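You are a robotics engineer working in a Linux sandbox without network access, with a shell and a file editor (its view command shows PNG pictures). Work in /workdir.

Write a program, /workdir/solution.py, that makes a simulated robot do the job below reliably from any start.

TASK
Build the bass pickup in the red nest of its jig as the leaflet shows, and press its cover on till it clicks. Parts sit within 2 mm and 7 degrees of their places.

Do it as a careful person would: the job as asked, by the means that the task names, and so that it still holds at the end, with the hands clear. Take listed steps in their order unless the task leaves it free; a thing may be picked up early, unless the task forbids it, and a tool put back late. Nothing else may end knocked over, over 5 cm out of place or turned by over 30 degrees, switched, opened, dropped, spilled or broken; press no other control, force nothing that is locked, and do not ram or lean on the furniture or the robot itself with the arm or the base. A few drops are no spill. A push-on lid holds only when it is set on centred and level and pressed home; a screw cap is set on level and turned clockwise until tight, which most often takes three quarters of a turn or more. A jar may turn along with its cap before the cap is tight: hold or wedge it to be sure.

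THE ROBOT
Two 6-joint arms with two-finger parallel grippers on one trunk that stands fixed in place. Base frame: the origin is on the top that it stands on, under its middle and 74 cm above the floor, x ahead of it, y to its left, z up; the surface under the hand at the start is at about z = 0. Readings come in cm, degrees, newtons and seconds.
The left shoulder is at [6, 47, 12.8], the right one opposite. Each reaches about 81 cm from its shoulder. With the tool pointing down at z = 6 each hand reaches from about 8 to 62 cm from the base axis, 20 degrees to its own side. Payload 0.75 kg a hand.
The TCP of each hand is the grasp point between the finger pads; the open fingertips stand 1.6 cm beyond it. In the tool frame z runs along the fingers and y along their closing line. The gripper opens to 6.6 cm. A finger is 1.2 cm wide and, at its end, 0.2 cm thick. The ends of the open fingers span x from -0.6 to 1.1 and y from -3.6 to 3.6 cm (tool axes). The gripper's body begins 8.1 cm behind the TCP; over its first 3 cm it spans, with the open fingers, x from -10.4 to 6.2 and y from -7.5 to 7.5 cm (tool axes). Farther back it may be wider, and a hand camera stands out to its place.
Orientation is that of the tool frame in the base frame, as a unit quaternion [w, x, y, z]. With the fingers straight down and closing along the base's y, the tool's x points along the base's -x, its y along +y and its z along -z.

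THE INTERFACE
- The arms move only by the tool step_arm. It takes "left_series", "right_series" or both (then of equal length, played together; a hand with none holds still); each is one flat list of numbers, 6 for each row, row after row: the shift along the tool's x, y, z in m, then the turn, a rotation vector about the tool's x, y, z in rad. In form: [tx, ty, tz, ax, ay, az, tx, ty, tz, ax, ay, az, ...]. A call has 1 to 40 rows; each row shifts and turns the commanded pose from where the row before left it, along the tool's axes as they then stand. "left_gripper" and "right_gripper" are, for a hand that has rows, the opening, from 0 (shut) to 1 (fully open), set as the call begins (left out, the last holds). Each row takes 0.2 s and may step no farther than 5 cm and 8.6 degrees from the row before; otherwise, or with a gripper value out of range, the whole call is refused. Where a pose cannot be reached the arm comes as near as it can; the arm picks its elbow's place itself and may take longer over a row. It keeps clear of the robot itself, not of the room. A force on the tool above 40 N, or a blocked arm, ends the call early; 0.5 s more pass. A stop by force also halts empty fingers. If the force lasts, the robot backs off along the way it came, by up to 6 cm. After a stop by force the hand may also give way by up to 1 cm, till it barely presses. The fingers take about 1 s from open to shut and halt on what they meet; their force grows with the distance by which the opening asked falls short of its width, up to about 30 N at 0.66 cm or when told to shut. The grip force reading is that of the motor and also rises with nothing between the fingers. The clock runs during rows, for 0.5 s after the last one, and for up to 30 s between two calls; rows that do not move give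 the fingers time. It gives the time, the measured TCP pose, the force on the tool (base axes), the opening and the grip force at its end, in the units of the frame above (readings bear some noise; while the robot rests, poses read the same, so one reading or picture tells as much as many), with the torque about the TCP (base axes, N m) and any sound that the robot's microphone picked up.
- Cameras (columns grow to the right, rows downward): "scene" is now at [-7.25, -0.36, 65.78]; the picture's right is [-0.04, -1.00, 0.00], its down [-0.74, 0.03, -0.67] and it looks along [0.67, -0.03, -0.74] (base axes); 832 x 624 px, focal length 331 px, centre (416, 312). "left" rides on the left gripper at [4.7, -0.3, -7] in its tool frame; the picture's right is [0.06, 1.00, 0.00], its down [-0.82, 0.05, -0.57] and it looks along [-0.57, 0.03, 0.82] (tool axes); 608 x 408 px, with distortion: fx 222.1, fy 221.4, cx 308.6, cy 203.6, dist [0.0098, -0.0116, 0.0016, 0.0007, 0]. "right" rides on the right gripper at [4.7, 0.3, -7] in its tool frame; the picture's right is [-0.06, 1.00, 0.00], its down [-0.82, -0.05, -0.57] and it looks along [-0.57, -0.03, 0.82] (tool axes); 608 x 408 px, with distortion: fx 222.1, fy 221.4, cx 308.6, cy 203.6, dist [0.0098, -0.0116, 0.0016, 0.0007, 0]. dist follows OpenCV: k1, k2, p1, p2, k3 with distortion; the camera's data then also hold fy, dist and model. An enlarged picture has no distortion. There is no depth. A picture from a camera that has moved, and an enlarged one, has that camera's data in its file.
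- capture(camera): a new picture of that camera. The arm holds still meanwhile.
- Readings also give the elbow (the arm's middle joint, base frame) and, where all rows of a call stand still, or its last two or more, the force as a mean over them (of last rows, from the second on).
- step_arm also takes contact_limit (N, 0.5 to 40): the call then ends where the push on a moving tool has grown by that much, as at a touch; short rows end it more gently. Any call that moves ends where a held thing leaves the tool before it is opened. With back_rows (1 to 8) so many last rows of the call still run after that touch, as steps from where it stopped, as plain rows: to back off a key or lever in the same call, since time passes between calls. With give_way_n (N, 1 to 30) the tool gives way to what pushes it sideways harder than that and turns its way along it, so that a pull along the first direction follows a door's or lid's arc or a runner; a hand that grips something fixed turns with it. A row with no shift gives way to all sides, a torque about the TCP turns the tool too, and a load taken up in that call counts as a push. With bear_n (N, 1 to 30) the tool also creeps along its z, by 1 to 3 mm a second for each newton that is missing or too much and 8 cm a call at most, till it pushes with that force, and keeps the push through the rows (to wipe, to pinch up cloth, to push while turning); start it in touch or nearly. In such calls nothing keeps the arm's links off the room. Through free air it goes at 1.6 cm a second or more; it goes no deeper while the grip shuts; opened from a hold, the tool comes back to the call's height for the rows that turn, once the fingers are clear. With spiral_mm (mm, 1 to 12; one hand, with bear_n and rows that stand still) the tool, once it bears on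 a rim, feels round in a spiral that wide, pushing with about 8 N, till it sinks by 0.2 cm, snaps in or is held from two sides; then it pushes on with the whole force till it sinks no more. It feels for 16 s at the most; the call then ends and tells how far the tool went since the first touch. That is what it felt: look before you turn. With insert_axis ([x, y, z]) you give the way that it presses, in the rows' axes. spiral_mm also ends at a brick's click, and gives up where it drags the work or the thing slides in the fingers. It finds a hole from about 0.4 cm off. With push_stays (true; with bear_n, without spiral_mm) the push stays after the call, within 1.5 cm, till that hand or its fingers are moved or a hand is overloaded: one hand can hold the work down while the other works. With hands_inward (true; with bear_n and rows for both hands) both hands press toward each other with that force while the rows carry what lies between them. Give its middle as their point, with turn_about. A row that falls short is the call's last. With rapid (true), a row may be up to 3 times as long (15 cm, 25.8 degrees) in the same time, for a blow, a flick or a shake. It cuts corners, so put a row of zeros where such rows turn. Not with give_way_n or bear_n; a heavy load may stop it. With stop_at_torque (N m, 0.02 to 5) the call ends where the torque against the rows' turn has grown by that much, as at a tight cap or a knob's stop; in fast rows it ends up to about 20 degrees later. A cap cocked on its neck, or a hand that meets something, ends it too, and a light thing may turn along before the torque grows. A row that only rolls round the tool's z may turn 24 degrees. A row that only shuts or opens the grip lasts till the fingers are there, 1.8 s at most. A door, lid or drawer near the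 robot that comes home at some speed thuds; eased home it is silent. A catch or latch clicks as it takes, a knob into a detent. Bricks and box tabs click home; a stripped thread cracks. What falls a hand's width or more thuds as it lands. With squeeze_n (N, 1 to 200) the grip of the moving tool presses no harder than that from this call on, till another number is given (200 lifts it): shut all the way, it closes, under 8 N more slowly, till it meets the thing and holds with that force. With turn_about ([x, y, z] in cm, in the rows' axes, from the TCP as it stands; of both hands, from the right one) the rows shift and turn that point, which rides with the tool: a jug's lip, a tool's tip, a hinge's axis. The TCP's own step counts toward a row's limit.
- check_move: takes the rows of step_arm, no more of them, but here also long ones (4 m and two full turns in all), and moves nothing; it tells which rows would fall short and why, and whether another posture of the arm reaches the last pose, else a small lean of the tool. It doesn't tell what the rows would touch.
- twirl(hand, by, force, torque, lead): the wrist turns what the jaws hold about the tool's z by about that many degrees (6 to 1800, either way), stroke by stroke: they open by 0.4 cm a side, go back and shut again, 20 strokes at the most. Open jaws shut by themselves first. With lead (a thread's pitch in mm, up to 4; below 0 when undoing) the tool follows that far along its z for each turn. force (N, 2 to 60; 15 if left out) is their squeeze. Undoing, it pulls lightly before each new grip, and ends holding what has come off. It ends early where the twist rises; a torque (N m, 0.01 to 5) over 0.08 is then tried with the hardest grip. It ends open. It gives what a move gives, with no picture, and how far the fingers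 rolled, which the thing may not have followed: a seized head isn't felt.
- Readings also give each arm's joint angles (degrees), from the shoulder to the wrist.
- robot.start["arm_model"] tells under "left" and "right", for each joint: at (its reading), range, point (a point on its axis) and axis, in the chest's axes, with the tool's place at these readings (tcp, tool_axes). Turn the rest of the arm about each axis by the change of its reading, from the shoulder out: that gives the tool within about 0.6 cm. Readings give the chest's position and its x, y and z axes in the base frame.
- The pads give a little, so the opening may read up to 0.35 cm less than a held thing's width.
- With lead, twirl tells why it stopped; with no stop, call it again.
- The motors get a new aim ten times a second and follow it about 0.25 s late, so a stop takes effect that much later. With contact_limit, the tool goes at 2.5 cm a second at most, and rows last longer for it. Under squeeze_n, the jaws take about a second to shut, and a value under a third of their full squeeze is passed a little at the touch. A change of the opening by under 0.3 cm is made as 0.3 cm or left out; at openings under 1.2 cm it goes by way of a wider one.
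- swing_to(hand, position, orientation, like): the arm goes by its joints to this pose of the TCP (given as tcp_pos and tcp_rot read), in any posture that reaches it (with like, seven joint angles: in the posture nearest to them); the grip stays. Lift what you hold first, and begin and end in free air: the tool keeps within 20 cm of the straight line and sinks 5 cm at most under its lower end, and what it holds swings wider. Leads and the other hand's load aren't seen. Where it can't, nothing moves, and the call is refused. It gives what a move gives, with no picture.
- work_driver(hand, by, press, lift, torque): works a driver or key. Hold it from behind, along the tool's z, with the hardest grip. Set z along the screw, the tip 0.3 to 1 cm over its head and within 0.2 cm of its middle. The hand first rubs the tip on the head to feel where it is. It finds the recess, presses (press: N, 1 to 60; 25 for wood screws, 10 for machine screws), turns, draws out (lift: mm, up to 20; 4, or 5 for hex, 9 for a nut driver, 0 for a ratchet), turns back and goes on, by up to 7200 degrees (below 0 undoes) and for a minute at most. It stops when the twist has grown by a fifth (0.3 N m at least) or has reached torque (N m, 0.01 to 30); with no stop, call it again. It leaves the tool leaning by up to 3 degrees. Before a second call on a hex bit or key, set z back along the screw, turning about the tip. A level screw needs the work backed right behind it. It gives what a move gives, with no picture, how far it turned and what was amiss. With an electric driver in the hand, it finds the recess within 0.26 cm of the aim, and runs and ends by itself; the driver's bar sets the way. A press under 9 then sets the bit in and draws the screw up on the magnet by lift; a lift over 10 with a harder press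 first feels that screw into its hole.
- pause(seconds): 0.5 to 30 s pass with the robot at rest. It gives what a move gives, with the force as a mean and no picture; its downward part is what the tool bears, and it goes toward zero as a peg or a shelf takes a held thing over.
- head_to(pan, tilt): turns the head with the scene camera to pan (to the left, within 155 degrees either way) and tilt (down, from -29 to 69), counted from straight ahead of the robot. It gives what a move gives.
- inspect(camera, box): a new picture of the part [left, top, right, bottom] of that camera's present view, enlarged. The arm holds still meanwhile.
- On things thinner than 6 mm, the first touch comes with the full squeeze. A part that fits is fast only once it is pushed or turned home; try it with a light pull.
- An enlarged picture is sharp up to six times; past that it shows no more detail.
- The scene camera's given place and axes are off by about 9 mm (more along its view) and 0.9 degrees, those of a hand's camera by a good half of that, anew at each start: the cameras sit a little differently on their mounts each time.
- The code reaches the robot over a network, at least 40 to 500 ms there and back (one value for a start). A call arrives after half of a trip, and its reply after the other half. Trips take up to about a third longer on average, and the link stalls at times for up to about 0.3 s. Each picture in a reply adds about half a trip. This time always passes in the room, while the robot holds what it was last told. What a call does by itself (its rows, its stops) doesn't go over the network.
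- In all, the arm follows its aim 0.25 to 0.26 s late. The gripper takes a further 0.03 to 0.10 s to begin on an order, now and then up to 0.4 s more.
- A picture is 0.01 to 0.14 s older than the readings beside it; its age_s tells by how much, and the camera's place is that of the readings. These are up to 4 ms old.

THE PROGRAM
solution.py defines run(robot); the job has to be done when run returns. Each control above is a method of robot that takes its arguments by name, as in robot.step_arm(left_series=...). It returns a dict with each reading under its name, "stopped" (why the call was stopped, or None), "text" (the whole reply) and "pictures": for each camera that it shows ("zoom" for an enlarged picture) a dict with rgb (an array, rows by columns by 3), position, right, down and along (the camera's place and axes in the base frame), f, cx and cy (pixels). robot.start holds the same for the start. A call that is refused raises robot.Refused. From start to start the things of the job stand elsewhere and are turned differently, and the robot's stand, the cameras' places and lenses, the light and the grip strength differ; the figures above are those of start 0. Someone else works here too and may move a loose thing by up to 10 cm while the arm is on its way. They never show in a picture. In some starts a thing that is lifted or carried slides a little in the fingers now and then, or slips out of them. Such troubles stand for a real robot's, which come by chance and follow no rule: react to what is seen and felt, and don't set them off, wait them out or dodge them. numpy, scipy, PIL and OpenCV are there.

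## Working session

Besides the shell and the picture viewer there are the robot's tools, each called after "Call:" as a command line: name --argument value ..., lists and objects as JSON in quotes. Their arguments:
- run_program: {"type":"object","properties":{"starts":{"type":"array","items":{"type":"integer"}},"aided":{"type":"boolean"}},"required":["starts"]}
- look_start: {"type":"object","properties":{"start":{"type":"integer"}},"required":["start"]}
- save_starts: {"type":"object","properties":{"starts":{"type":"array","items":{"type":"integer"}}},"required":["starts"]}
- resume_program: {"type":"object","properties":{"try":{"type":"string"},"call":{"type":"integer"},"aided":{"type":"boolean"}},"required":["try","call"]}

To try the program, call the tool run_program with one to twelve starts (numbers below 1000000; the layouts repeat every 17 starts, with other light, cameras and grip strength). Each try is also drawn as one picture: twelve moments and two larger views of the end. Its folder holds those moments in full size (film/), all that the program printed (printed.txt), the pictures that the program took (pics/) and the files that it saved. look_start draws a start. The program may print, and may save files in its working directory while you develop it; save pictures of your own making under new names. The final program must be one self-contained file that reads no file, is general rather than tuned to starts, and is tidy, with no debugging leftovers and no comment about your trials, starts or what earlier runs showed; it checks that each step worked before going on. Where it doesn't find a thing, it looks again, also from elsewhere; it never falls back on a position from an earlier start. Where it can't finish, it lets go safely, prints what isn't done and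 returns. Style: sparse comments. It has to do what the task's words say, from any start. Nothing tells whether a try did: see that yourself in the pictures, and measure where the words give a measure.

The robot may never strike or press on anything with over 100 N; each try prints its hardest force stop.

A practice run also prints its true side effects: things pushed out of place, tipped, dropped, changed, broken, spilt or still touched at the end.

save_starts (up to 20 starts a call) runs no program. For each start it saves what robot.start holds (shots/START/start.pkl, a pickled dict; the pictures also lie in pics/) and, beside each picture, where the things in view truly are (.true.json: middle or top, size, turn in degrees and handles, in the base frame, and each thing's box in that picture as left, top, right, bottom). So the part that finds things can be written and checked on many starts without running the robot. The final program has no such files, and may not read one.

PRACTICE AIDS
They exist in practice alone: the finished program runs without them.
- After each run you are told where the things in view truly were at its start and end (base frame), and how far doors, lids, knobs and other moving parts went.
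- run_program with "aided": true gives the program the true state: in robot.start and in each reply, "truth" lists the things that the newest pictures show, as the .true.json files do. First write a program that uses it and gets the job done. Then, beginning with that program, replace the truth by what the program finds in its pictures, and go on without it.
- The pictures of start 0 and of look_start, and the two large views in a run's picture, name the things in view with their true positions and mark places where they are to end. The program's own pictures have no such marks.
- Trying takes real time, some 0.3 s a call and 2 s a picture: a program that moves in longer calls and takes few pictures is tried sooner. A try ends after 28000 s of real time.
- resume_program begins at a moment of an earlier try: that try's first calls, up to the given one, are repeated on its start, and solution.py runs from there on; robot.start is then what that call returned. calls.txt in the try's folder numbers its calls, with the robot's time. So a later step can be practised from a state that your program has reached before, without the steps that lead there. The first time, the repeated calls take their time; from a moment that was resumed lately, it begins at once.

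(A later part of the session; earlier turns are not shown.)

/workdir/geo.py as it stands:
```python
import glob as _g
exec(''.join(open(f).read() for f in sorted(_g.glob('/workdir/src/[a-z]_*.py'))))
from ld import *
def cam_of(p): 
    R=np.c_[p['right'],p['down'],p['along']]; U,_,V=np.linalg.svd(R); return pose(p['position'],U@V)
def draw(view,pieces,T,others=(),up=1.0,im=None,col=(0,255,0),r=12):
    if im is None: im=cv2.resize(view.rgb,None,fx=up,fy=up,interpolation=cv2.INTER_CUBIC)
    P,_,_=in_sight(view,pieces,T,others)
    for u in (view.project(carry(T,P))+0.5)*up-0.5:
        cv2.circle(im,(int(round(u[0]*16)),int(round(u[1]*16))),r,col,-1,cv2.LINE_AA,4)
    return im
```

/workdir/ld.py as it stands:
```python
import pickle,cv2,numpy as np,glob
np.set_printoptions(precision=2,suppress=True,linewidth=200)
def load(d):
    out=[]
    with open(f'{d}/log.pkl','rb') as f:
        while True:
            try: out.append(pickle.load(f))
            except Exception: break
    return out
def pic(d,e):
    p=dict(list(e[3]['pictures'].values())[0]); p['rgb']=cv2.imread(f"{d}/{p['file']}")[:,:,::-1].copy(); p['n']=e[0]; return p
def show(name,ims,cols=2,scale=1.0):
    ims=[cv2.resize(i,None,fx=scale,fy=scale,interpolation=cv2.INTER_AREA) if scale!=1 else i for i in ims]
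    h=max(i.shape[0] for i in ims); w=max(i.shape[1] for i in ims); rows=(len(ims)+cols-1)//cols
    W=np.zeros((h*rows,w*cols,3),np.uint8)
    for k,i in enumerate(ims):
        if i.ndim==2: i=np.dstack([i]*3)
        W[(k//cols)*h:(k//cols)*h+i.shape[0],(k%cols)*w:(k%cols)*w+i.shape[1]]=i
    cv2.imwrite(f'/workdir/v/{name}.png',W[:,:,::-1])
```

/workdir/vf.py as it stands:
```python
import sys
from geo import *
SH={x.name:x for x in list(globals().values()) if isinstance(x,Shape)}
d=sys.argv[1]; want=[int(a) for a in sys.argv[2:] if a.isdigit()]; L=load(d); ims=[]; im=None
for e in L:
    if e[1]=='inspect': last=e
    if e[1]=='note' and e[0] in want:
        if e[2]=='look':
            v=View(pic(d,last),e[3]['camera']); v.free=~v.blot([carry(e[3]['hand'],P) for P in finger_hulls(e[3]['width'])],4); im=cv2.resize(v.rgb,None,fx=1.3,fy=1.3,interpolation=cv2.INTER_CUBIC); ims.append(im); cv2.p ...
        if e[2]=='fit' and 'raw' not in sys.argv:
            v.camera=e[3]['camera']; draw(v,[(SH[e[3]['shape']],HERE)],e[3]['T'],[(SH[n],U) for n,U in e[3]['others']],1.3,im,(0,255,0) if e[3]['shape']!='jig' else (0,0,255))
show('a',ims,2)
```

Call:
run_program --starts '[0,2,4,10]' --aided true

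```text
start 0: the program ran to its end; ended at 731 s after 315 calls; force stops 0; side effects: none; picture: runs/015_start0/film.png
truly, at the start (base frame, cm): pickup base plate middle [20.1, 5.5, 1.0], turned -66.0 degrees; bar magnet middle [35.1, -3.9, 0.5], turned -31.0 degrees; maple spacer middle [45.7, 18.6, 0.5], turned 144.0 degrees; wound coil middle [18.3, 22.3, 0.6], turned -168.0 degrees; maple spacer middle [16.4, -20.3, 0.5], turned 75.0 degrees; wound coil middle [34.4, 35.3, 0.6], turned -112.0 degrees; pole piece middle [47.1, 5.1, 1.1], turned -54.0 degrees; pole piece middle [20.9, -21.3, 1.1], turned 67.0 degrees; pole piece middle [38.4, -10.5, 1.1], turned -39.0 degrees; pole piece middle [29.1, -15.8, 1.1], turned -160.0 degrees; pole piece middle [35.7, 25.6, 1.1], turned -94.0 degrees; pole piece middle [62.0, -4.6, 1.1], turned 9.0 degrees; pole piece middle [44.7, 12.5, 1.1], turned -43.0 degrees; pole piece middle [19.8, 14.4, 1.1], turned 159.0 degrees; pickup cover middle [45.4, -4.9, 1.2], turned -103.0 degrees; leaflet middle [61.7, 21.7, 13.3], turned -92.0 degrees
truly, at the end (base frame, cm): pickup base plate middle [34.0, 13.0, 2.4], turned -90.0 degrees; bar magnet middle [33.9, 13.0, 2.1], turned -90.0 degrees; maple spacer middle [32.0, 13.1, 2.1], turned 90.0 degrees; wound coil middle [18.3, 22.3, 0.6], turned -168.0 degrees; maple spacer middle [35.9, 13.0, 2.1], turned 90.0 degrees; wound coil middle [34.4, 35.3, 0.6], turned -112.0 degrees; pole piece middle [47.1, 5.1, 1.1], turned -54.0 degrees; pole piece middle [20.9, -21.3, 1.1], turned 67.0 degrees; pole piece middle [38.4, -10.5, 1.1], turned -39.0 degrees; pole piece middle [29.1, -15.8, 1.1], turned -160.0 degrees; pole piece middle [35.7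, 25.6, 1.1], turned -94.0 degrees; pole piece middle [62.0, -4.6, 1.1], turned 9.0 degrees; pole piece middle [44.7, 12.5, 1.1], turned -43.0 degrees; pole piece middle [19.8, 14.4, 1.1], turned 159.0 degrees; pickup cover middle [45.4, -4.9, 1.2], turned -103.0 degrees; lower cross brace middle [34.9, -40.0, 0.8], turned 0.0 degrees
TROUBLE the magnet has slid too far in the fingers
TROUBLE the magnet has slid too far in the fingers
TROUBLE the fingers do not get down beside the spacer
TROUBLE the spacer is not where it was
TROUBLE the spacer is not where it was
TROUBLE the spacer is not where it was
TROUBLE the spacer is not where it was
TROUBLE the spacer is not where it was
TROUBLE the spacer is not where it was
TROUBLE the spacer is not where it was
Not done: spacer, coil, coil, pole piece, pole piece, pole piece, pole piece, pole piece, pole piece, pole piece, pole piece, cover
calls 316 real 631s cpu 118s

start 2: the program ran to its end; ended at 424 s after 166 calls; force stops 0; side effects: none; picture: runs/015_start2/film.png
truly, at the start (base frame, cm): pickup base plate middle [20.3, 20.9, 1.4], turned -108.0 degrees; bar magnet middle [23.2, 9.9, 0.5], turned 123.0 degrees; maple spacer middle [21.8, 0.1, 0.5], turned -72.0 degrees; wound coil middle [44.6, 4.1, 0.6], turned 128.0 degrees; maple spacer middle [22.6, -14.0, 0.5], turned 88.0 degrees; wound coil middle [33.3, 23.5, 0.6], turned 159.0 degrees; pole piece middle [37.3, -9.4, 1.1], turned 175.0 degrees; pole piece middle [36.3, 13.4, 1.1], turned -15.0 degrees; pole piece middle [29.5, -29.2, 1.1], turned 117.0 degrees; pole piece middle [31.1, -7.7, 1.1], turned 170.0 degrees; pole piece middle [14.4, -7.0, 1.1], turned -171.0 degrees; pole piece middle [37.6, 3.7, 1.9], turned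 65.0 degrees; pole piece middle [19.5, -9.8, 1.1], turned -169.0 degrees; pole piece middle [17.1, -21.5, 1.1], turned -153.0 degrees; pickup cover middle [41.5, -16.8, 1.2], turned -58.0 degrees; end block middle [41.9, -36.0, 3.3], turned -10.0 degrees
truly, at the end (base frame, cm): pickup base plate middle [25.8, 14.6, 1.8], turned -99.0 degrees; bar magnet middle [23.2, 9.9, 0.5], turned 123.0 degrees; maple spacer middle [21.8, 0.1, 0.5], turned -72.0 degrees; wound coil middle [44.6, 4.1, 0.6], turned 128.0 degrees; maple spacer middle [22.6, -14.0, 0.5], turned 88.0 degrees; wound coil middle [42.1, 20.9, 0.6], turned 160.0 degrees; pole piece middle [37.3, -9.4, 1.1], turned 175.0 degrees; pole piece middle [36.3, 13.4, 1.1], turned -15.0 degrees; pole piece middle [29.5, -29.2, 1.1], turned 117.0 degrees; pole piece middle [31.1, -7.7, 1.1], turned 170.0 degrees; pole piece middle [14.4, -7.0, 1.1], turned -171.0 degrees; pole piece middle [43.4, 24.9, 1.1], turned -107.0 degrees; pole piece middle [19.5, -9.8, 1.1], turned -169.0 degrees; pole piece middle [17.1, -21.5, 1.1], turned -153.0 degrees; pickup cover middle [41.5, -16.8, 1.2], turned -58.0 degrees; transverse bar middle [30.4, -45.7, 0.8], turned 0.0 degrees
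TROUBLE stopped in row 10 (left hand): the held thing left the tool; the commanded pose is now the measured one
TROUBLE the base plate is not where it was
TROUBLE the base plate is not where it was
TROUBLE the base plate is not where it was
TROUBLE the base plate is not where it was
TROUBLE the base plate is not where it was
TROUBLE the base plate is not where it was
TROUBLE the base plate is not where it was
Not done: base plate, magnet, spacer, spacer, coil, coil, pole piece, pole piece, pole piece, pole piece, pole piece, pole piece, pole piece, pole piece, cover
calls 167 real 341s cpu 69s

start 4: the program ran to its end; ended at 1470 s after 807 calls; force stops 0; side effects: none; picture: runs/015_start4/film.png
truly, at the start (base frame, cm): pickup base plate middle [23.5, 19.0, 1.0], turned -1.0 degrees; bar magnet middle [14.2, 16.5, 0.5], turned -84.0 degrees; maple spacer middle [36.3, -16.6, 0.5], turned 82.0 degrees; wound coil middle [41.6, 14.4, 0.6], turned -66.0 degrees; maple spacer middle [37.9, 23.4, 0.5], turned 23.0 degrees; wound coil middle [36.7, 44.8, 0.6], turned -31.0 degrees; pole piece middle [47.9, -9.5, 1.1], turned 43.0 degrees; pole piece middle [28.6, 37.0, 1.1], turned 11.0 degrees; pole piece middle [21.3, 0.2, 1.1], turned -127.0 degrees; pole piece middle [18.2, -12.6, 1.1], turned 77.0 degrees; pole piece middle [26.5, -19.9, 1.1], turned -119.0 degrees; pole piece middle [42.4, -20.1, 1.1], turned -140.0 degrees; pole piece middle [31.6, 7.3, 1.9], turned 170.0 degrees; pole piece middle [38.1, -3.1, 1.1], turned -130.0 degrees; pickup cover middle [18.7, 5.5, 1.2], turned -180.0 degrees; leaflet middle [58.9, 21.1, 13.3], turned -92.0 degrees
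truly, at the end (base frame, cm): pickup base plate middle [33.9, 13.0, 2.4], turned -90.0 degrees; wound coil middle [32.8, 13.1, 3.1], turned -90.0 degrees; maple spacer middle [32.0, 13.0, 2.1], turned -90.0 degrees; wound coil middle [35.2, 13.0, 3.1], turned -90.0 degrees; pole piece middle [47.9, -9.5, 1.1], turned 43.0 degrees; pole piece middle [43.1, 27.7, 0.5], turned -180.0 degrees; pole piece middle [45.0, 28.6, 0.5], turned 91.0 degrees; pole piece middle [18.2, -12.6, 1.1], turned 77.0 degrees; pole piece middle [26.5, -19.9, 1.1], turned -119.0 degrees; pole piece middle [42.4, -20.1, 1.1], turned -140.0 degrees; pole piece middle [35.3, -6.1, 0.5], turned -166.0 degrees; pole piece middle [35.2, 10.2, 3.0], turned 144.0 degrees; pickup cover middle [18.7, 5.5, 1.2], turned -180.0 degrees; lower cross brace middle [34.9, -40.0, 0.8], turned 0.0 degrees; transverse bar middle [30.4, -35.7, 0.8], turned 0.0 degrees; flat brace middle [27.9, -31.0, 1.1], turned 0.0 degrees
TROUBLE the pole piece is not in its place
TROUBLE the pole piece does not go in
TROUBLE the pole piece does not go in
TROUBLE the pole piece does not go in
TROUBLE the pole piece does not go in
TROUBLE the pole piece is not in its place
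TROUBLE the pole piece does not go in
TROUBLE the pole piece is not in its place
Not done: pole piece, pole piece, pole piece, pole piece, pole piece, pole piece, pole piece, pole piece, cover
calls 808 real 1971s cpu 88s

start 10: the program ran to its end; ended at 1526 s after 892 calls; force stops 0; side effects: none; picture: runs/015_start10/film.png
truly, at the start (base frame, cm): pickup base plate middle [12.7, 15.4, 1.0], turned -85.0 degrees; bar magnet middle [23.7, -1.0, 0.5], turned 92.0 degrees; maple spacer middle [39.7, -13.6, 0.5], turned -107.0 degrees; wound coil middle [21.2, -11.6, 0.6], turned -83.0 degrees; maple spacer middle [8.4, -11.2, 0.5], turned 147.0 degrees; wound coil middle [41.3, 8.1, 0.6], turned -95.0 degrees; pole piece middle [46.9, 9.1, 1.1], turned -102.0 degrees; pole piece middle [41.5, -12.4, 0.5], turned 73.0 degrees; pole piece middle [12.3, 4.9, 1.1], turned 12.0 degrees; pole piece middle [28.7, -31.7, 1.1], turned -180.0 degrees; pole piece middle [41.6, -0.2, 1.1], turned 4.0 degrees; pole piece middle [46.3, -5.7, 1.1], turned 25.0 degrees; pole piece middle [36.0, 8.2, 1.1], turned -44.0 degrees; pole piece middle [18.2, 6.3, 1.1], turned 160.0 degrees; pickup cover middle [36.7, -28.0, 1.2], turned -56.0 degrees; end block middle [41.9, -41.0, 3.3], turned -10.0 degrees
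truly, at the end (base frame, cm): pickup base plate middle [33.9, -2.0, 2.4], turned 90.0 degrees; bar magnet middle [33.9, -2.0, 2.1], turned 90.0 degrees; maple spacer middle [35.9, -1.9, 2.1], turned 90.0 degrees; wound coil middle [35.2, -1.9, 3.1], turned 90.0 degrees; maple spacer middle [31.9, -2.0, 2.1], turned -90.0 degrees; wound coil middle [32.7, -2.0, 3.1], turned -90.0 degrees; pole piece middle [46.9, 9.1, 1.1], turned -102.0 degrees; pole piece middle [41.5, -12.4, 0.5], turned 73.0 degrees; pole piece middle [12.3, 4.9, 1.1], turned 12.0 degrees; pole piece middle [22.7, -9.0, 1.1], turned 128.0 degrees; pole piece middle [41.6, -0.2, 1.1], turned 4.0 degrees; pole piece middle [46.3, -5.7, 1.1], turned 25.0 degrees; pole piece middle [36.0, 8.2, 1.1], turned -44.0 degrees; pole piece middle [35.1, -4.8, 3.0], turned 111.0 degrees; pickup cover middle [36.7, -28.0, 1.2], turned -56.0 degrees; flat brace middle [27.9, -46.0, 1.1], turned 0.0 degrees
TROUBLE the magnet has slid too far in the fingers
TROUBLE the magnet has slid too far in the fingers
TROUBLE the pole piece is not in its place
TROUBLE the pole piece does not go in
TROUBLE the pole piece does not go in
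TROUBLE the pole piece does not go in
TROUBLE the pole piece does not go in
TROUBLE the pole piece does not go in
TROUBLE the pole piece does not go in
TROUBLE the fingers do not get down beside the pole piece
Not done: pole piece, pole piece, pole piece, pole piece, pole piece, pole piece, pole piece, pole piece, cover
calls 893 real 1958s cpu 106s
```

```bash
cd /workdir && grep -vE "^ *[0-9]+ +(sink|trim|travel|measure base)" runs/015_start0/trace.txt | sed -n '28,125p' | cut -c1-150
```

```text
  48  sight base plate 0.89 531 3.63 [-1.29  1.76 -0.11  0.02  0.28  0.02]
  50  sight base plate 0.87 531 0.53 [ 0.27  0.19  0.08 -0.18  0.01 -0.03]
  60  at grasp [-0.   -0.54  0.48  1.23  0.15 -0.15]
  61  gripped 4.73 13.40 [-0.17 -0.54  0.78  1.23  0.11 -0.18]
  64   in hand 0.87 464 0.84 [-0.11 -0.08  0.27  0.07 -0.04  0.09] | 0.87 465 [-0.11  0.3  -0.06] 
  64  sight jig 0.92 192 0.52 [-0.24  0.22 -0.07  0.12  0.04 -0.03]
  66   in hand 0.88 465 0.13 [ 0.   -0.03 -0.01  0.1  -0.04  0.01] | 0.88 465 [ 0.   -0.01 -0.05] 
  66  sight jig 0.90 267 0.48 [-0.18 -0.11  0.21  0.14  0.01 -0.05]
  70  sunk base plate 0.03 0.00 [ 0.59 -0.03  0.35  0.27  0.05 -0.02]
  74  sight jig 0.73 366 1.28 [ 0.02 -0.31  0.25 -0.02 -0.34 -0.07]
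  74 CHECK base plate True 0.83 0.83 0.02 TRUE pickup base plate [0.27, 0.32, 0.05] tilt 0
  74 MOVE magnet left 0.80 [34.7 -4.2  0. ] [33.7 12.7] G [ 0.   0.5 -8.   0. ] 2.19
  77  sight magnet 0.84 141 2.00 [-0.89 -0.42 -0.22  0.05 -0.04  0.17]
  79  sight magnet 0.85 149 1.61 [ 0.27  0.17 -0.66  0.32  0.23 -0.05]
  89  at grasp [ 0.13 -0.09 -0.81  0.08 -0.65 -0.05]
  90  gripped 1.13 13.70 [ 0.32 -0.23 -0.41  0.01 -0.61 -0.02]
  93   in hand 0.85 95 3.74 [ 0.09 -0.24  0.47  0.08  0.85 -0.1 ] | 0.91 95 [ 3.75  4.71 -1.94] 
  93  sight jig 0.96 201 0.37 [-0.11 -0.12  0.21 -0.01  0.15  0.02]
  95   in hand 0.79 93 0.23 [ 0.01  0.03  0.08  0.01  0.17 -0.11] | 0.87 102 [ 1.51  2.74 -3.74] SLID
  95  sight jig 0.96 211 0.61 [ 0.13 -0.27  0.26 -0.06  0.08  0.03]
  95 TROUBLE the magnet has slid too far in the fingers
  97   in hand 0.89 109 1.38 [-0.22  0.   -0.41  0.02  0.44  0.  ] | 0.90 109 [-0.28 -0.52  0.59] 
 102  set down 0.18
 112 found rack 1 of 1 [27.2 -6.8  0.   0.9]
 112 found cover 1 of 1 [45.1 -5.3 -0.   0.9]
 112 found coil 2 of 2 [18.1 22.2 -0.   0.9] [34.4 35.  -0.1  0.9]
 112 found rest 1 of 1 [25.2 29.3 -0.1  0.7]
 112 found magnet 1 of 1 [15.1  6.   0.2  0.8]
 112 found spacer 2 of 2 [ 15.9 -20.5  -0.1   0.9] [45.5 18.2 -0.1  0.8]
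 112 found pole piece 8 of 8 [46.7  4.7  0.   0.7] [ 38.  -10.8   0.    0.7] [ 20.4 -21.6  -0.    0.7] [44.3 12.1  0.   0.7] [61.5 -5.1  0.   0.7] [19
 112 MOVE magnet left 0.02 [15.1  6.   0. ] [33.7 12.7] G [0.  0.4 0.  0. ] 2.19
 114  sight magnet 0.90 150 1.10 [-0.12  0.09  0.03 -0.05 -0.58 -0.12]
 116  sight magnet 0.76 151 0.83 [ 0.26 -0.1  -0.34 -0.04  0.25 -0.02]
 120  at grasp [-0.33  0.11 -0.29  0.7  -0.22  0.07]
 121  gripped 1.13 13.30 [-0.16 -0.3   0.09  0.64 -0.46  0.05]
 124   in hand 0.87 117 8.07 [ 0.47 -0.01  0.98  0.03 -0.99  0.2 ] | 0.92 116 [ 0.83  1.67 -1.71] SLID
 124  sight jig 0.89 200 0.26 [-0.15  0.04  0.05  0.01  0.14  0.03]
 126   in hand 0.87 117 1.48 [-0.03  0.02  0.44  0.06  0.45 -0.01] | 0.84 116 [ 0.2   0.24 -0.46] 
 126  sight jig 0.91 215 0.48 [-0.19 -0.03  0.02  0.06  0.13  0.07]
 126 TROUBLE the magnet has slid too far in the fingers
 128   in hand 0.83 125 0.76 [ 0.21 -0.01 -0.24  0.01 -0.51 -0.01] | 0.87 110 [1.99 0.56 1.38] 
 133  set down 0.15
 143 found rack 1 of 1 [27.2 -6.8  0.   0.9]
 143 found cover 1 of 1 [45.1 -5.3 -0.   0.9]
 143 found coil 2 of 2 [18.1 22.2 -0.   0.9] [34.4 35.  -0.1  0.9]
 143 found rest 1 of 1 [25.2 29.3 -0.1  0.6]
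 143 found magnet 1 of 1 [15.1  5.9  0.1  0.8]
 143 found spacer 2 of 2 [ 15.9 -20.5  -0.1   0.9] [45.6 18.2 -0.1  0.8]
 143 found pole piece 8 of 8 [46.8  4.7  0.   0.7] [ 20.4 -21.6  -0.    0.8] [ 38.  -10.8   0.    0.7] [61.6 -5.2  0.   0.7] [44.4 12.1  0.   0.7] [19
 143 MOVE magnet left 0.04 [15.2  5.9  0. ] [33.7 12.7] G [0.  0.4 0.  0. ] 2.19
 145  sight magnet 0.90 150 0.96 [-0.3   0.2   0.08 -0.05 -0.42 -0.09]
 147  sight magnet 0.79 151 1.34 [ 0.4  -0.21 -0.37 -0.01  0.27 -0.02]
 151  at grasp [-0.27  0.32  0.41  0.59 -0.2   0.11]
 152  gripped 1.13 12.80 [-0.    0.52  0.41  0.59 -0.09  0.04]
 155   in hand 0.81 114 7.29 [ 0.41 -0.05  0.86  0.02 -1.43  0.11] | 0.85 115 [ 0.76  1.54 -2.14] SLID
 155  sight jig 0.92 197 0.21 [-0.17 -0.04  0.1   0.07  0.09 -0.01]
 157   in hand 0.74 113 1.16 [-0.09  0.05 -0.26  0.04  0.08 -0.23] | 0.77 109 [ 1.47  3.14 -2.11] 
 157  sight jig 0.89 218 0.45 [-0.1   0.22 -0.11  0.02  0.02 -0.08]
 164  sunk magnet 0.15 0.00 [-0.46 -0.53  1.51  0.24 -0.09  0.01]
 168  sight jig 0.79 161 3.19 [ 0.14 -0.57 -0.16 -0.2  -0.51 -0.01]
 168   measure magnet 0.96 65 1.48 [ 0.    0.4   0.   -0.06 -0.01 -0.14]
 168   measure magnet 0.98 66 0.05 [ 0.    0.12 -0.18 -0.6  -0.13 -0.01]
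 168 CHECK magnet True 0.96 0.98 -0.00 TRUE bar magnet [0.19, 0.39, 0.03] tilt 0
 168 MOVE spacer left 0.70 [45.5 18.2 -0. ] [31.7 12.7] G [2.  0.4 0.  0. ] 1.50
 170  sight spacer 0.95 142 0.45 [ 0.2  -0.11 -0.22 -0.16 -0.13  0.1 ]
 172  sight spacer 0.88 142 0.53 [-0.34 -0.12 -0.01  0.14 -0.12  0.02]
 179  at grasp [ 0.43 -0.23 -0.09 -0.05  0.32 -0.1 ]
 180  gripped 0.43 15.10 [ 0.43 -0.04 -0.09 -0.04  0.33 -0.1 ]
 183   in hand 0.85 62 1.15 [-0.39  0.07  0.02 -0.07 -0.39  0.19] | 0.85 62 [-0.52 -0.16 -0.29] 
 183  sight jig 0.90 202 0.28 [-0.04 -0.    0.25  0.12  0.04  0.  ]
 185   in hand 0.90 62 0.75 [ 0.02 -0.03  0.27  0.05  0.41 -0.09] | 0.94 47 [-6.32  0.03 -9.9 ] 
 185  sight jig 0.89 191 1.05 [-0.17  0.42  0.15  0.17  0.01  0.02]
 192  sunk spacer 0.02 0.00 [ 0.02 -0.08  0.21  0.05  0.4  -0.01]
 196  sight jig 0.76 171 1.72 [-0.28  0.13 -0.35 -0.2  -0.35  0.02]
 196   measure spacer 0.97 37 0.17 [-0.    0.16 -0.01  0.   -0.   -0.01]
 196   measure spacer 0.97 37 0.01 [ 0.    0.04 -0.19  0.21  0.1  -0.09]
 196 CHECK spacer True 0.97 0.97 -0.01 TRUE maple spacer [0.21, 0.36, 0.05] tilt 0
 196 MOVE spacer left 3.38 [ 15.9 -20.5  -0. ] [35.7 12.7] G [  0.1   0.7 -34.8   0. ] 1.50
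 198  sight spacer 0.96 108 0.44 [ 0.21  0.31 -0.21  0.07 -0.05  0.1 ]
 200  sight spacer 0.93 121 0.61 [-0.28  0.2  -0.14  0.01  0.34 -0.03]
 211  at grasp [-0.55  0.8   1.11  0.76 -1.19  0.66]
 212  gripped 0.41 15.70 [-0.23  0.7   1.51  0.74 -1.4   0.58]
 215   in hand 0.86 68 0.72 [ 0.02 -0.1  -0.08 -0.08  0.59 -0.04] | 0.91 70 [-0.17 -1.45  4.62] 
 215  sight jig 0.93 288 0.94 [-0.4  -0.22 -0.05 -0.    0.16 -0.08]
 217   in hand 0.87 68 0.45 [-0.04 -0.03 -0.08 -0.07  0.57  0.01] | 0.93 69 [-0.15 -1.31  4.58] 
 217  sight jig 0.89 311 0.27 [ 0.    0.01  0.19 -0.08  0.13 -0.03]
 224  sunk spacer 0.02 0.00 [ 0.02 -0.27  0.17  0.84  0.72 -0.14]
 228  sight jig 0.80 153 1.38 [ 0.04  0.1  -0.28 -0.26 -0.33 -0.01]
 228   measure spacer 0.85 57 0.17 [-0.    0.07 -0.01  0.02  0.01  0.15]
 228   measure spacer 0.95 56 14.90 [ -0.01   0.55   2.56 -11.03  -0.37   0.4 ]
 228 CHECK spacer False 0.85 0.95 0.32 TRUE maple spacer [0.2, 0.28, 0.02] tilt 0
 228 MOVE spacer left 0.58 [35.6 12.7  1.9] [35.7 12.7] G [0.  0.4 0.  0. ] 1.10
 230  sight spacer 0.90 88 13.89 [ 2.64 -0.53 -3.85 -0.71 -0.65 -0.27]
 232  sight spacer 0.90 90 8.74 [ 0.52 -1.04 -2.42 -1.87 -1.   -0.55]
 243  at grasp [ 0.32 -0.67  2.    0.72  0.41  0.18]
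 243 TROUBLE the fingers do not get down beside the spacer
 251 found rack 1 of 1 [27.1 -6.7  0.   0.9]
 251 found cover 1 of 1 [44.9 -5.3 -0.   0.9]
```

```bash
cd /workdir && python3 vf.py runs/015_start0 124 155 168 228
```

```text
(no output)
```

View /workdir/v/a.png

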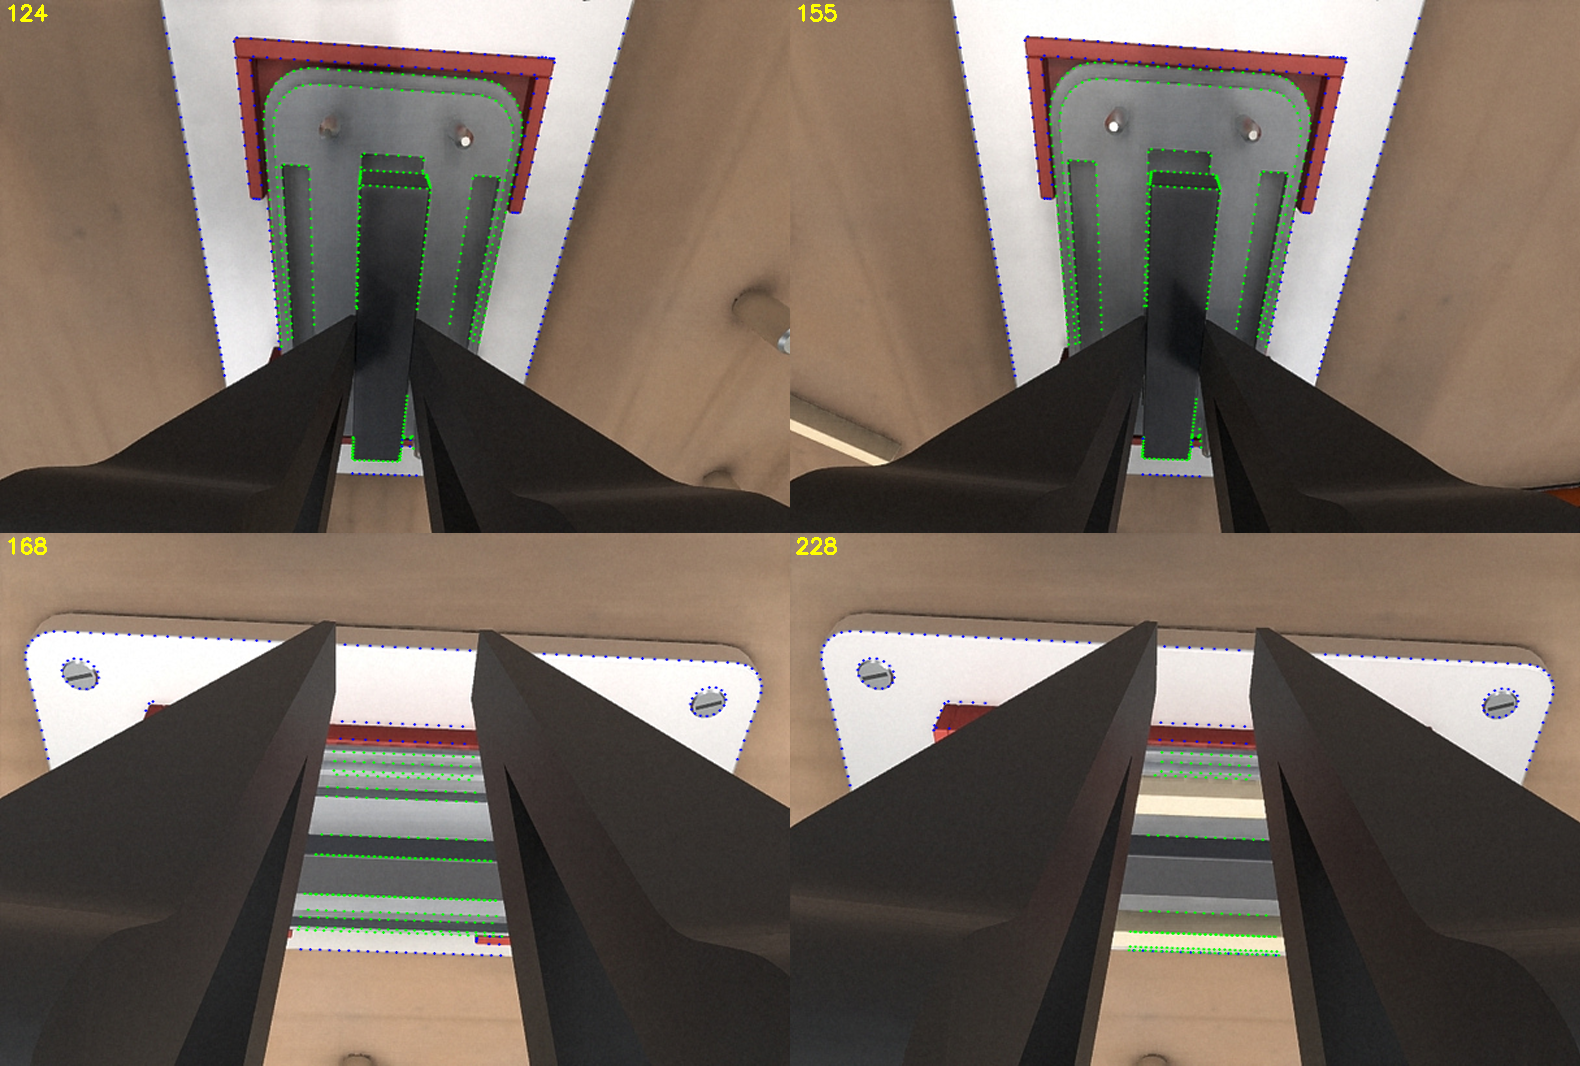

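```bash
cd /workdir && f=runs/015_start10/trace.txt; n=$(grep -n "MOVE pole" $f | head -1 | cut -d: -f1); grep -E "CHECK|sunk" $f | head -12 | cut -c1-130; sed -n "$n,\$p" $f | grep -vE "^ *[0-9]+ +(trim|travel|measure base|found|sight jig)" | head -70 | cut -c1-140
```

```text
  71  sunk base plate 0.12 0.00 [ 0.45  0.19  1.2   0.62  0.02 -0.02]
  75 CHECK base plate True 0.84 0.85 0.03 TRUE pickup base plate [-0.0, -0.11, 0.1] tilt 0
 166  sunk magnet 0.05 0.00 [-0.22 -0.83  0.53 -0.69  0.37  0.07]
 170 CHECK magnet True 0.96 0.98 0.01 TRUE bar magnet [0.06, -0.16, 0.03] tilt 0
 185  sunk spacer -0.05 0.00 [ 0.   -0.03 -0.52 -0.05  0.08 -0.01]
 189 CHECK spacer True 0.97 0.98 0.01 TRUE maple spacer [0.19, -0.13, 0.06] tilt 0
 216  sunk spacer -0.04 0.00 [-0.19 -0.   -0.36 -0.26  0.13  0.09]
 220 CHECK spacer True 0.87 0.97 -0.09 TRUE maple spacer [0.11, -0.14, 0.05] tilt 0
 246  sunk coil 0.08 0.00 [ 0.54  0.32  0.83 -0.26  0.23  0.03]
 250 CHECK coil True 0.82 0.87 0.00 TRUE wound coil [0.19, -0.15, -0.03] tilt 0
 275  sunk coil -0.01 0.33 [0.17 0.24 3.17 0.23 0.03 0.02]
 279 CHECK coil True 0.92 0.93 0.02 TRUE wound coil [0.18, -0.06, -0.01] tilt 0
 279 MOVE pole piece right 1.37 [18.   6.3  0. ] [34.9 -4.7] G [0.  1.2 0.  0. ] 1.95
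 283  sight pole piece 0.74 191 1.40 [ 0.24  0.52  0.41  0.03 -0.35  0.04]
 285  sight pole piece 0.78 193 0.49 [ 0.12  0.17  0.35  0.04 -0.13 -0.  ]
 290   sink 0.70 0.77 [-0.52  0.53]
 291   sink 0.66 0.67 [-0.04 -0.27]
 291  at grasp [-0.04 -0.27 -0.15 -0.71 -0.09 -0.09]
 292  gripped 0.83 18.00 [-0.03  0.15  0.16 -0.61 -0.09 -0.1 ]
 295   in hand 0.76 82 2.93 [ 0.38 -0.05  0.62  0.06  0.07  0.  ] | 0.80 81 [0.86 1.72 0.33] 
 295   measure coil 0.79 215 0.64 [ 0.02 -0.01  0.06 -0.01 -0.03 -0.25]
 297   in hand 0.79 81 0.08 [ 0.    0.05  0.04 -0.02  0.09  0.  ] | 0.79 81 [0.03 0.12 0.13] 
 297   measure coil 0.74 171 1.22 [-0.05 -0.05  0.09  0.01 -0.06 -0.26]
 300   sink 0.35 0.26 [-0.32  0.05]
 301   sink 0.35 0.23 [0.98 0.4 ]
 302   sink 0.35 0.32 [-0.07  0.23]
 303   sink 0.35 0.29 [-0.28 -0.07]
 304   sink 0.30 0.21 [0.35 0.48]
 305   sink 0.09 0.01 [0.69 0.78]
 306   sink 0.14 0.01 [0.68 0.57]
 306  sunk pole piece 0.07 0.68 [ 0.68  0.57  7.48 -0.23  0.61  0.03]
 310   measure coil 0.87 88 2.19 [ 0.46 -0.34 -0.03  0.08  0.01 -0.14]
 310   measure pole piece 0.00 0 0.00 [ 0.  0.  0.  0. -0.  0.]
 310   measure pole piece 0.00 0 0.00 [ 0.  0.  0.  0. -0.  0.]
 310 CHECK pole piece False 0.00 0.00 0.00 TRUE pole piece [0.23, -0.12, 0.04] tilt 0
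 310 TROUBLE the pole piece is not in its place
 318 MOVE pole piece right 1.33 [ 28.6 -31.5  -0. ] [35.  -4.6] G [0.  1.2 0.  0. ] 1.95
 320  sight pole piece 0.80 191 2.32 [ 0.62 -0.83  0.23 -0.45  0.07 -0.02]
 322  sight pole piece 0.86 220 1.18 [-0.41 -0.33  0.33 -0.09  0.12  0.04]
 325   sink 0.70 0.63 [0.63 0.16]
 326   sink 0.56 0.49 [0.24 0.13]
 327   sink 0.06 0.09 [-0.1  0.6]
 332  at grasp [ 0.65  0.08  0.29 -0.27  0.25  0.5 ]
 333  gripped 0.83 21.30 [ 0.54 -0.09  0.37 -0.31  0.2  -0.08]
 336   in hand 0.79 80 2.35 [-0.13 -0.04  0.6   0.04  0.16 -0.  ] | 0.82 81 [0.29 1.6  0.42] 
 336   measure coil 0.80 222 1.33 [ 0.69 -0.02  0.07 -0.02 -0.04  0.01]
 338   in hand 0.82 80 0.01 [-0.   -0.01  0.03 -0.01  0.05  0.  ] | 0.82 80 [0.02 0.08 0.07] 
 338   measure coil 0.73 186 1.25 [ 0.61 -0.13  0.09  0.01 -0.05  0.22]
 344   sink 0.35 0.03 [0.79 0.61]
 345   sink 0.35 -0.00 [0.64 0.46]
 345  sunk pole piece 1.45 0.73 [ 0.64  0.46 21.76 -0.04  0.39 -0.2 ]
 347   in hand 0.83 79 0.46 [ 0.03  0.01  0.25 -0.02 -0.27  0.  ] | 0.84 79 [ 0.13  0.47 -0.21] 
 347   measure coil 0.76 182 0.96 [ 0.58 -0.15  0.09  0.   -0.05  0.2 ]
 353   sink 0.35 0.08 [0.41 0.72]
 354   sink 0.35 0.05 [0.76 1.11]
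 354  sunk pole piece 1.26 0.73 [ 0.76  1.11 19.91 -0.43  0.54  0.03]
 356   in hand 0.77 80 6.85 [-0.17 -0.04  0.82 -0.06 -1.56 -0.  ] | 0.83 78 [ 0.28  1.8  -1.34] SLID
 356   measure coil 0.72 180 1.25 [ 0.57 -0.25  0.09  0.01 -0.05  0.15]
 362   sink 0.35 0.08 [0.69 0.59]
 363   sink 0.35 -0.02 [0.85 0.66]
 363  sunk pole piece 1.35 0.68 [ 0.85  0.66 20.29 -0.16  0.15 -0.35]
 365   in hand 0.83 76 6.58 [-0.31  0.02  0.96  0.03 -0.73  0.  ] | 0.86 74 [ 0.03  1.67 -0.52] 
 365   measure coil 0.74 172 1.46 [ 0.47 -0.27  0.1   0.   -0.06  0.03]
 371   sink 0.35 0.07 [-0.36  0.38]
 372   sink 0.35 0.04 [-0.53  0.09]
 372  sunk pole piece 1.26 0.73 [-0.53  0.09 19.89 -0.55  0.39  0.18]
 374   in hand 0.82 76 6.47 [ 0.25 -0.01  0.86  0.06 -1.26  0.  ] | 0.85 76 [ 0.58  1.53 -1.08] 
 374   measure coil 0.77 188 5.09 [-0.52  0.02  0.07 -0.01 -0.03 -0.21]
 376   sink 0.35 0.03 [0.58 0.32]
 377   sink 0.35 -0.00 [0.46 0.43]
 377  sunk pole piece 1.34 0.73 [ 0.46  0.43 20.68 -0.14 -0.08  0.12]
 379   in hand 0.82 74 1.28 [ 0.13 -0.    0.44 -0.02  0.12 -0.  ] | 0.83 73 [0.28 0.77 0.25] 
 379   measure coil 0.79 185 0.96 [-0.54  0.03  0.08 -0.   -0.05 -0.23]
 380   sink 0.35 0.01 [0.2  0.14]
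 381   sink 0.35 0.04 [0.4 0.6]
 381  sunk pole piece 1.30 0.78 [ 0.4   0.6  20.81 -0.01  0.33  0.09]
 383   in hand 0.84 73 1.04 [-0.01 -0.02  0.37 -0.02 -0.38 -0.  ] | 0.85 73 [ 0.1   0.59 -0.31] 
 383   measure coil 0.80 183 0.91 [-0.5   0.03  0.08 -0.   -0.05 -0.19]
 385   sink 0.35 0.01 [0.3  0.28]
 386   sink 0.35 -0.02 [0.26 0.41]
 386  sunk pole piece 1.32 0.78 [ 0.26  0.41 20.98 -0.11  0.02 -0.06]
 388   in hand 0.84 74 1.66 [ 0.19  0.03  0.49 -0.02  0.13 -0.  ] | 0.86 72 [0.34 0.81 0.23] 
```

```bash
cd /workdir && f=runs/015_start2/trace.txt; n=$(grep -n "RELAY pole" $f | head -1 | cut -d: -f1); sed -n "$n,\$p" $f | grep -vE "^ *[0-9]+ +(trim|sink|travel|measure base|sight jig)" | head -42 | cut -c1-140; python3 - <<'EOF'
from ld import *
import json
L=load('runs/015_start2')
for e in L:
    if e[1]=='step_arm' and e[3]['stopped']: print(e[0], {k:v for k,v in e[3].items() if k not in('truth','pictures','text') and 'right' not in k}); print(e[3]['text'][:300])
for t in json.load(open(sorted(glob.glob('shots/0/pics/*scene*.true.json'))[0]))['things'][:4]: print(t)
EOF
python3 vf.py runs/015_start2 $(grep -E "sight base" $f | awk '{print $1}' | sed -n '1,4p')
```

```text
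  46 RELAY pole piece left 0.04 [38.2  4.   0.8] [43.5 25.5] G [0.  1.2 0.  0. ] 1.95
  48  sight pole piece 0.77 193 1.22 [-0.19  0.39  0.15 -0.29 -0.51 -0.03]
  50  sight pole piece 0.75 194 0.94 [ 0.16 -0.34  0.37  0.1  -0.19  0.06]
  57  at grasp [ 0.66  0.03 -0.07  0.38  0.46  0.16]
  58  gripped 0.81 21.80 [ 0.71 -0.3   0.62  0.32  0.4   0.15]
  61   in hand 0.78 91 0.94 [-0.21 -0.14 -0.02  0.15 -0.32  0.  ] | 0.78 90 [-0.24 -0.07 -0.33] 
  67  set down 0.03
  69 MOVE base plate left 0.06 [20.7 21.   0.6] [34.4  3.3] G [0.  0.3 0.  0. ] 5.80
  71  sight base plate 0.90 528 1.97 [-0.51 -0.61 -1.43  0.46 -0.3   0.09]
  73  sight base plate 0.90 530 0.15 [-0.15 -0.01 -0.08  0.06  0.07  0.03]
  82  at grasp [0.04 0.03 0.08 0.95 0.47 0.17]
  83  gripped 4.74 12.40 [-0.16 -0.11  0.17  0.98  0.38  0.37]
  85 TROUBLE stopped in row 10 (left hand): the held thing left the tool; the commanded pose is now the measured one
  88   in hand 0.02 281 0.01 [ 0.02 -0.    0.04  0.01 -0.04  0.01] | 0.03 280 [ 0.22  0.54 -0.27] 
  94  set down -0.25
 104 found rack 1 of 1 [ 28.3 -16.2   0.1   0.9]
 104 found base plate 1 of 1 [26.4 14.9  0.4  0.8]
 104 found cover 1 of 1 [ 42.2 -16.4   0.    0.9]
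 104 found coil 2 of 2 [42.4 21.3 -0.1  1. ] [45.1  4.6 -0.1  0.9]
 104 found rest 0 of 1
 104 found magnet 1 of 1 [23.5 10.1  0.1  0.8]
 104 found spacer 2 of 2 [ 23.3 -13.9  -0.1   0.9] [22.3  0.2 -0.1  0.9]
 104 found pole piece 8 of 8 [43.6 25.4  0.   0.8] [31.7 -7.4 -0.   0.7] [36.6 13.8  0.   0.8] [ 17.8 -21.4   0.    0.7] [20.1 -9.6 -0.   0.
 104 MOVE base plate left 0.03 [26.6 15.   0. ] [34.4  3.3] G [0.  0.3 0.  0. ] 5.80
 106  sight base plate 0.38 523 16.21 [-2.64  0.25 -0.12 -0.49  0.01 -0.47]
 106 TROUBLE the base plate is not where it was
 114 found rack 1 of 1 [ 28.3 -16.2   0.1   0.9]
 114 found base plate 1 of 1 [26.4 14.9  0.4  0.8]
 114 found cover 1 of 1 [ 42.2 -16.4   0.    0.9]
 114 found coil 2 of 2 [42.4 21.3 -0.1  0.9] [45.1  4.6 -0.1  0.9]
 114 found rest 0 of 1
 114 found magnet 1 of 1 [23.5 10.1  0.1  0.8]
 114 found spacer 2 of 2 [ 23.3 -13.8  -0.1   0.9] [22.3  0.3 -0.1  0.9]
 114 found pole piece 8 of 8 [43.6 25.4  0.   0.8] [31.7 -7.4 -0.   0.8] [36.6 13.8  0.   0.8] [ 17.8 -21.4   0.    0.7] [15.  -7.   0.   0.
 114 MOVE base plate left 0.03 [26.6 15.   0. ] [34.4  3.3] G [0.  0.3 0.  0. ] 5.80
 116  sight base plate 0.17 530 1.27 [ 0.17 -0.31 -0.3  -0.2  -0.   -0.32]
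 116 TROUBLE the base plate is not where it was
 124 found rack 1 of 1 [ 28.3 -16.2   0.1   0.9]
 124 found base plate 1 of 1 [26.4 14.9  0.3  0.8]
 124 found cover 1 of 1 [ 42.2 -16.4   0.    0.9]
 124 found coil 2 of 2 [42.4 21.3 -0.1  0.9] [45.1  4.6 -0.1  0.9]
 124 found rest 0 of 1
84 {'stopped': 'stopped in row 10 (left hand): the held thing left the tool; the commanded pose is now the measured one', 'time': 203.3, 'left_tcp_pos': [27.5, 10.65, 7.81], 'left_tcp_rot': [0.04, 0.762, 0.644, 0.054], 'left_ft_force': [-0.5, -0.4, -0.5], 'left_ft_torque': [-0.05, -0.08, -0.01], 'left_width': 1.29, 'left_grasp_force': 0.1, 'left_joint angles': [62.7, 15.7, 0.0, 98.9, -8.0, 62.6, -33.4], 'left_elbow': [12.3, 34.7, 40.1], "left joints allow a turn about the tool's z of": [140.0, -200.0], 'chest position': [-0.0, 0.01, 12.8], 'chest axes': [[1.0, 0.0, 0.0], [0.0, 1.0, 0.0], [0.0, 0.0, 1.0]], 'head pan, tilt': [-0.1, 60.1], 'stopped in row 10 (left hand)': 'the held thing left the tool; the commanded pose is now the measured one'}
time: 203.3
left_tcp_pos: [27.5, 10.65, 7.81]
left_tcp_rot: [0.04, 0.762, 0.644, 0.054]
left_ft_force: [-0.5, -0.4, -0.5]
left_ft_torque: [-0.05, -0.08, -0.01]
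left_width: 1.29
left_grasp_force: 0.1
left_joint angles: [62.7, 15.7, 0.0, 98.9, -8.0, 62.6, -33.4]
left_elbow: [12.3, 34.7, 40.1]
right_tc
{'name': 'pickup base plate', 'centre': [20.1, 5.5, 1.0], 'size': [9.5, 5.3, 1.9], 'yaw': -66.0, 'tilt': 0, 'foot_top_z': [0.0, 1.9], 'box': [355, 408, 404, 447]}
{'name': 'bar magnet', 'centre': [35.1, -3.9, 0.5], 'size': [6.6, 1.2, 0.9], 'yaw': -31.0, 'tilt': 0, 'foot_top_z': [0.0, 0.9], 'box': [412, 350, 430, 372]}
{'name': 'maple spacer', 'centre': [45.7, 18.6, 0.5], 'size': [6.0, 0.5, 0.9], 'yaw': 144.0, 'tilt': 0, 'foot_top_z': [0.0, 0.9], 'box': [321, 322, 339, 340]}
{'name': 'wound coil', 'centre': [18.3, 22.3, 0.6], 'size': [8.8, 2.3, 1.2], 'yaw': -168.0, 'tilt': 0, 'foot_top_z': [0.0, 1.2], 'box': [287, 417, 301, 462]}
```

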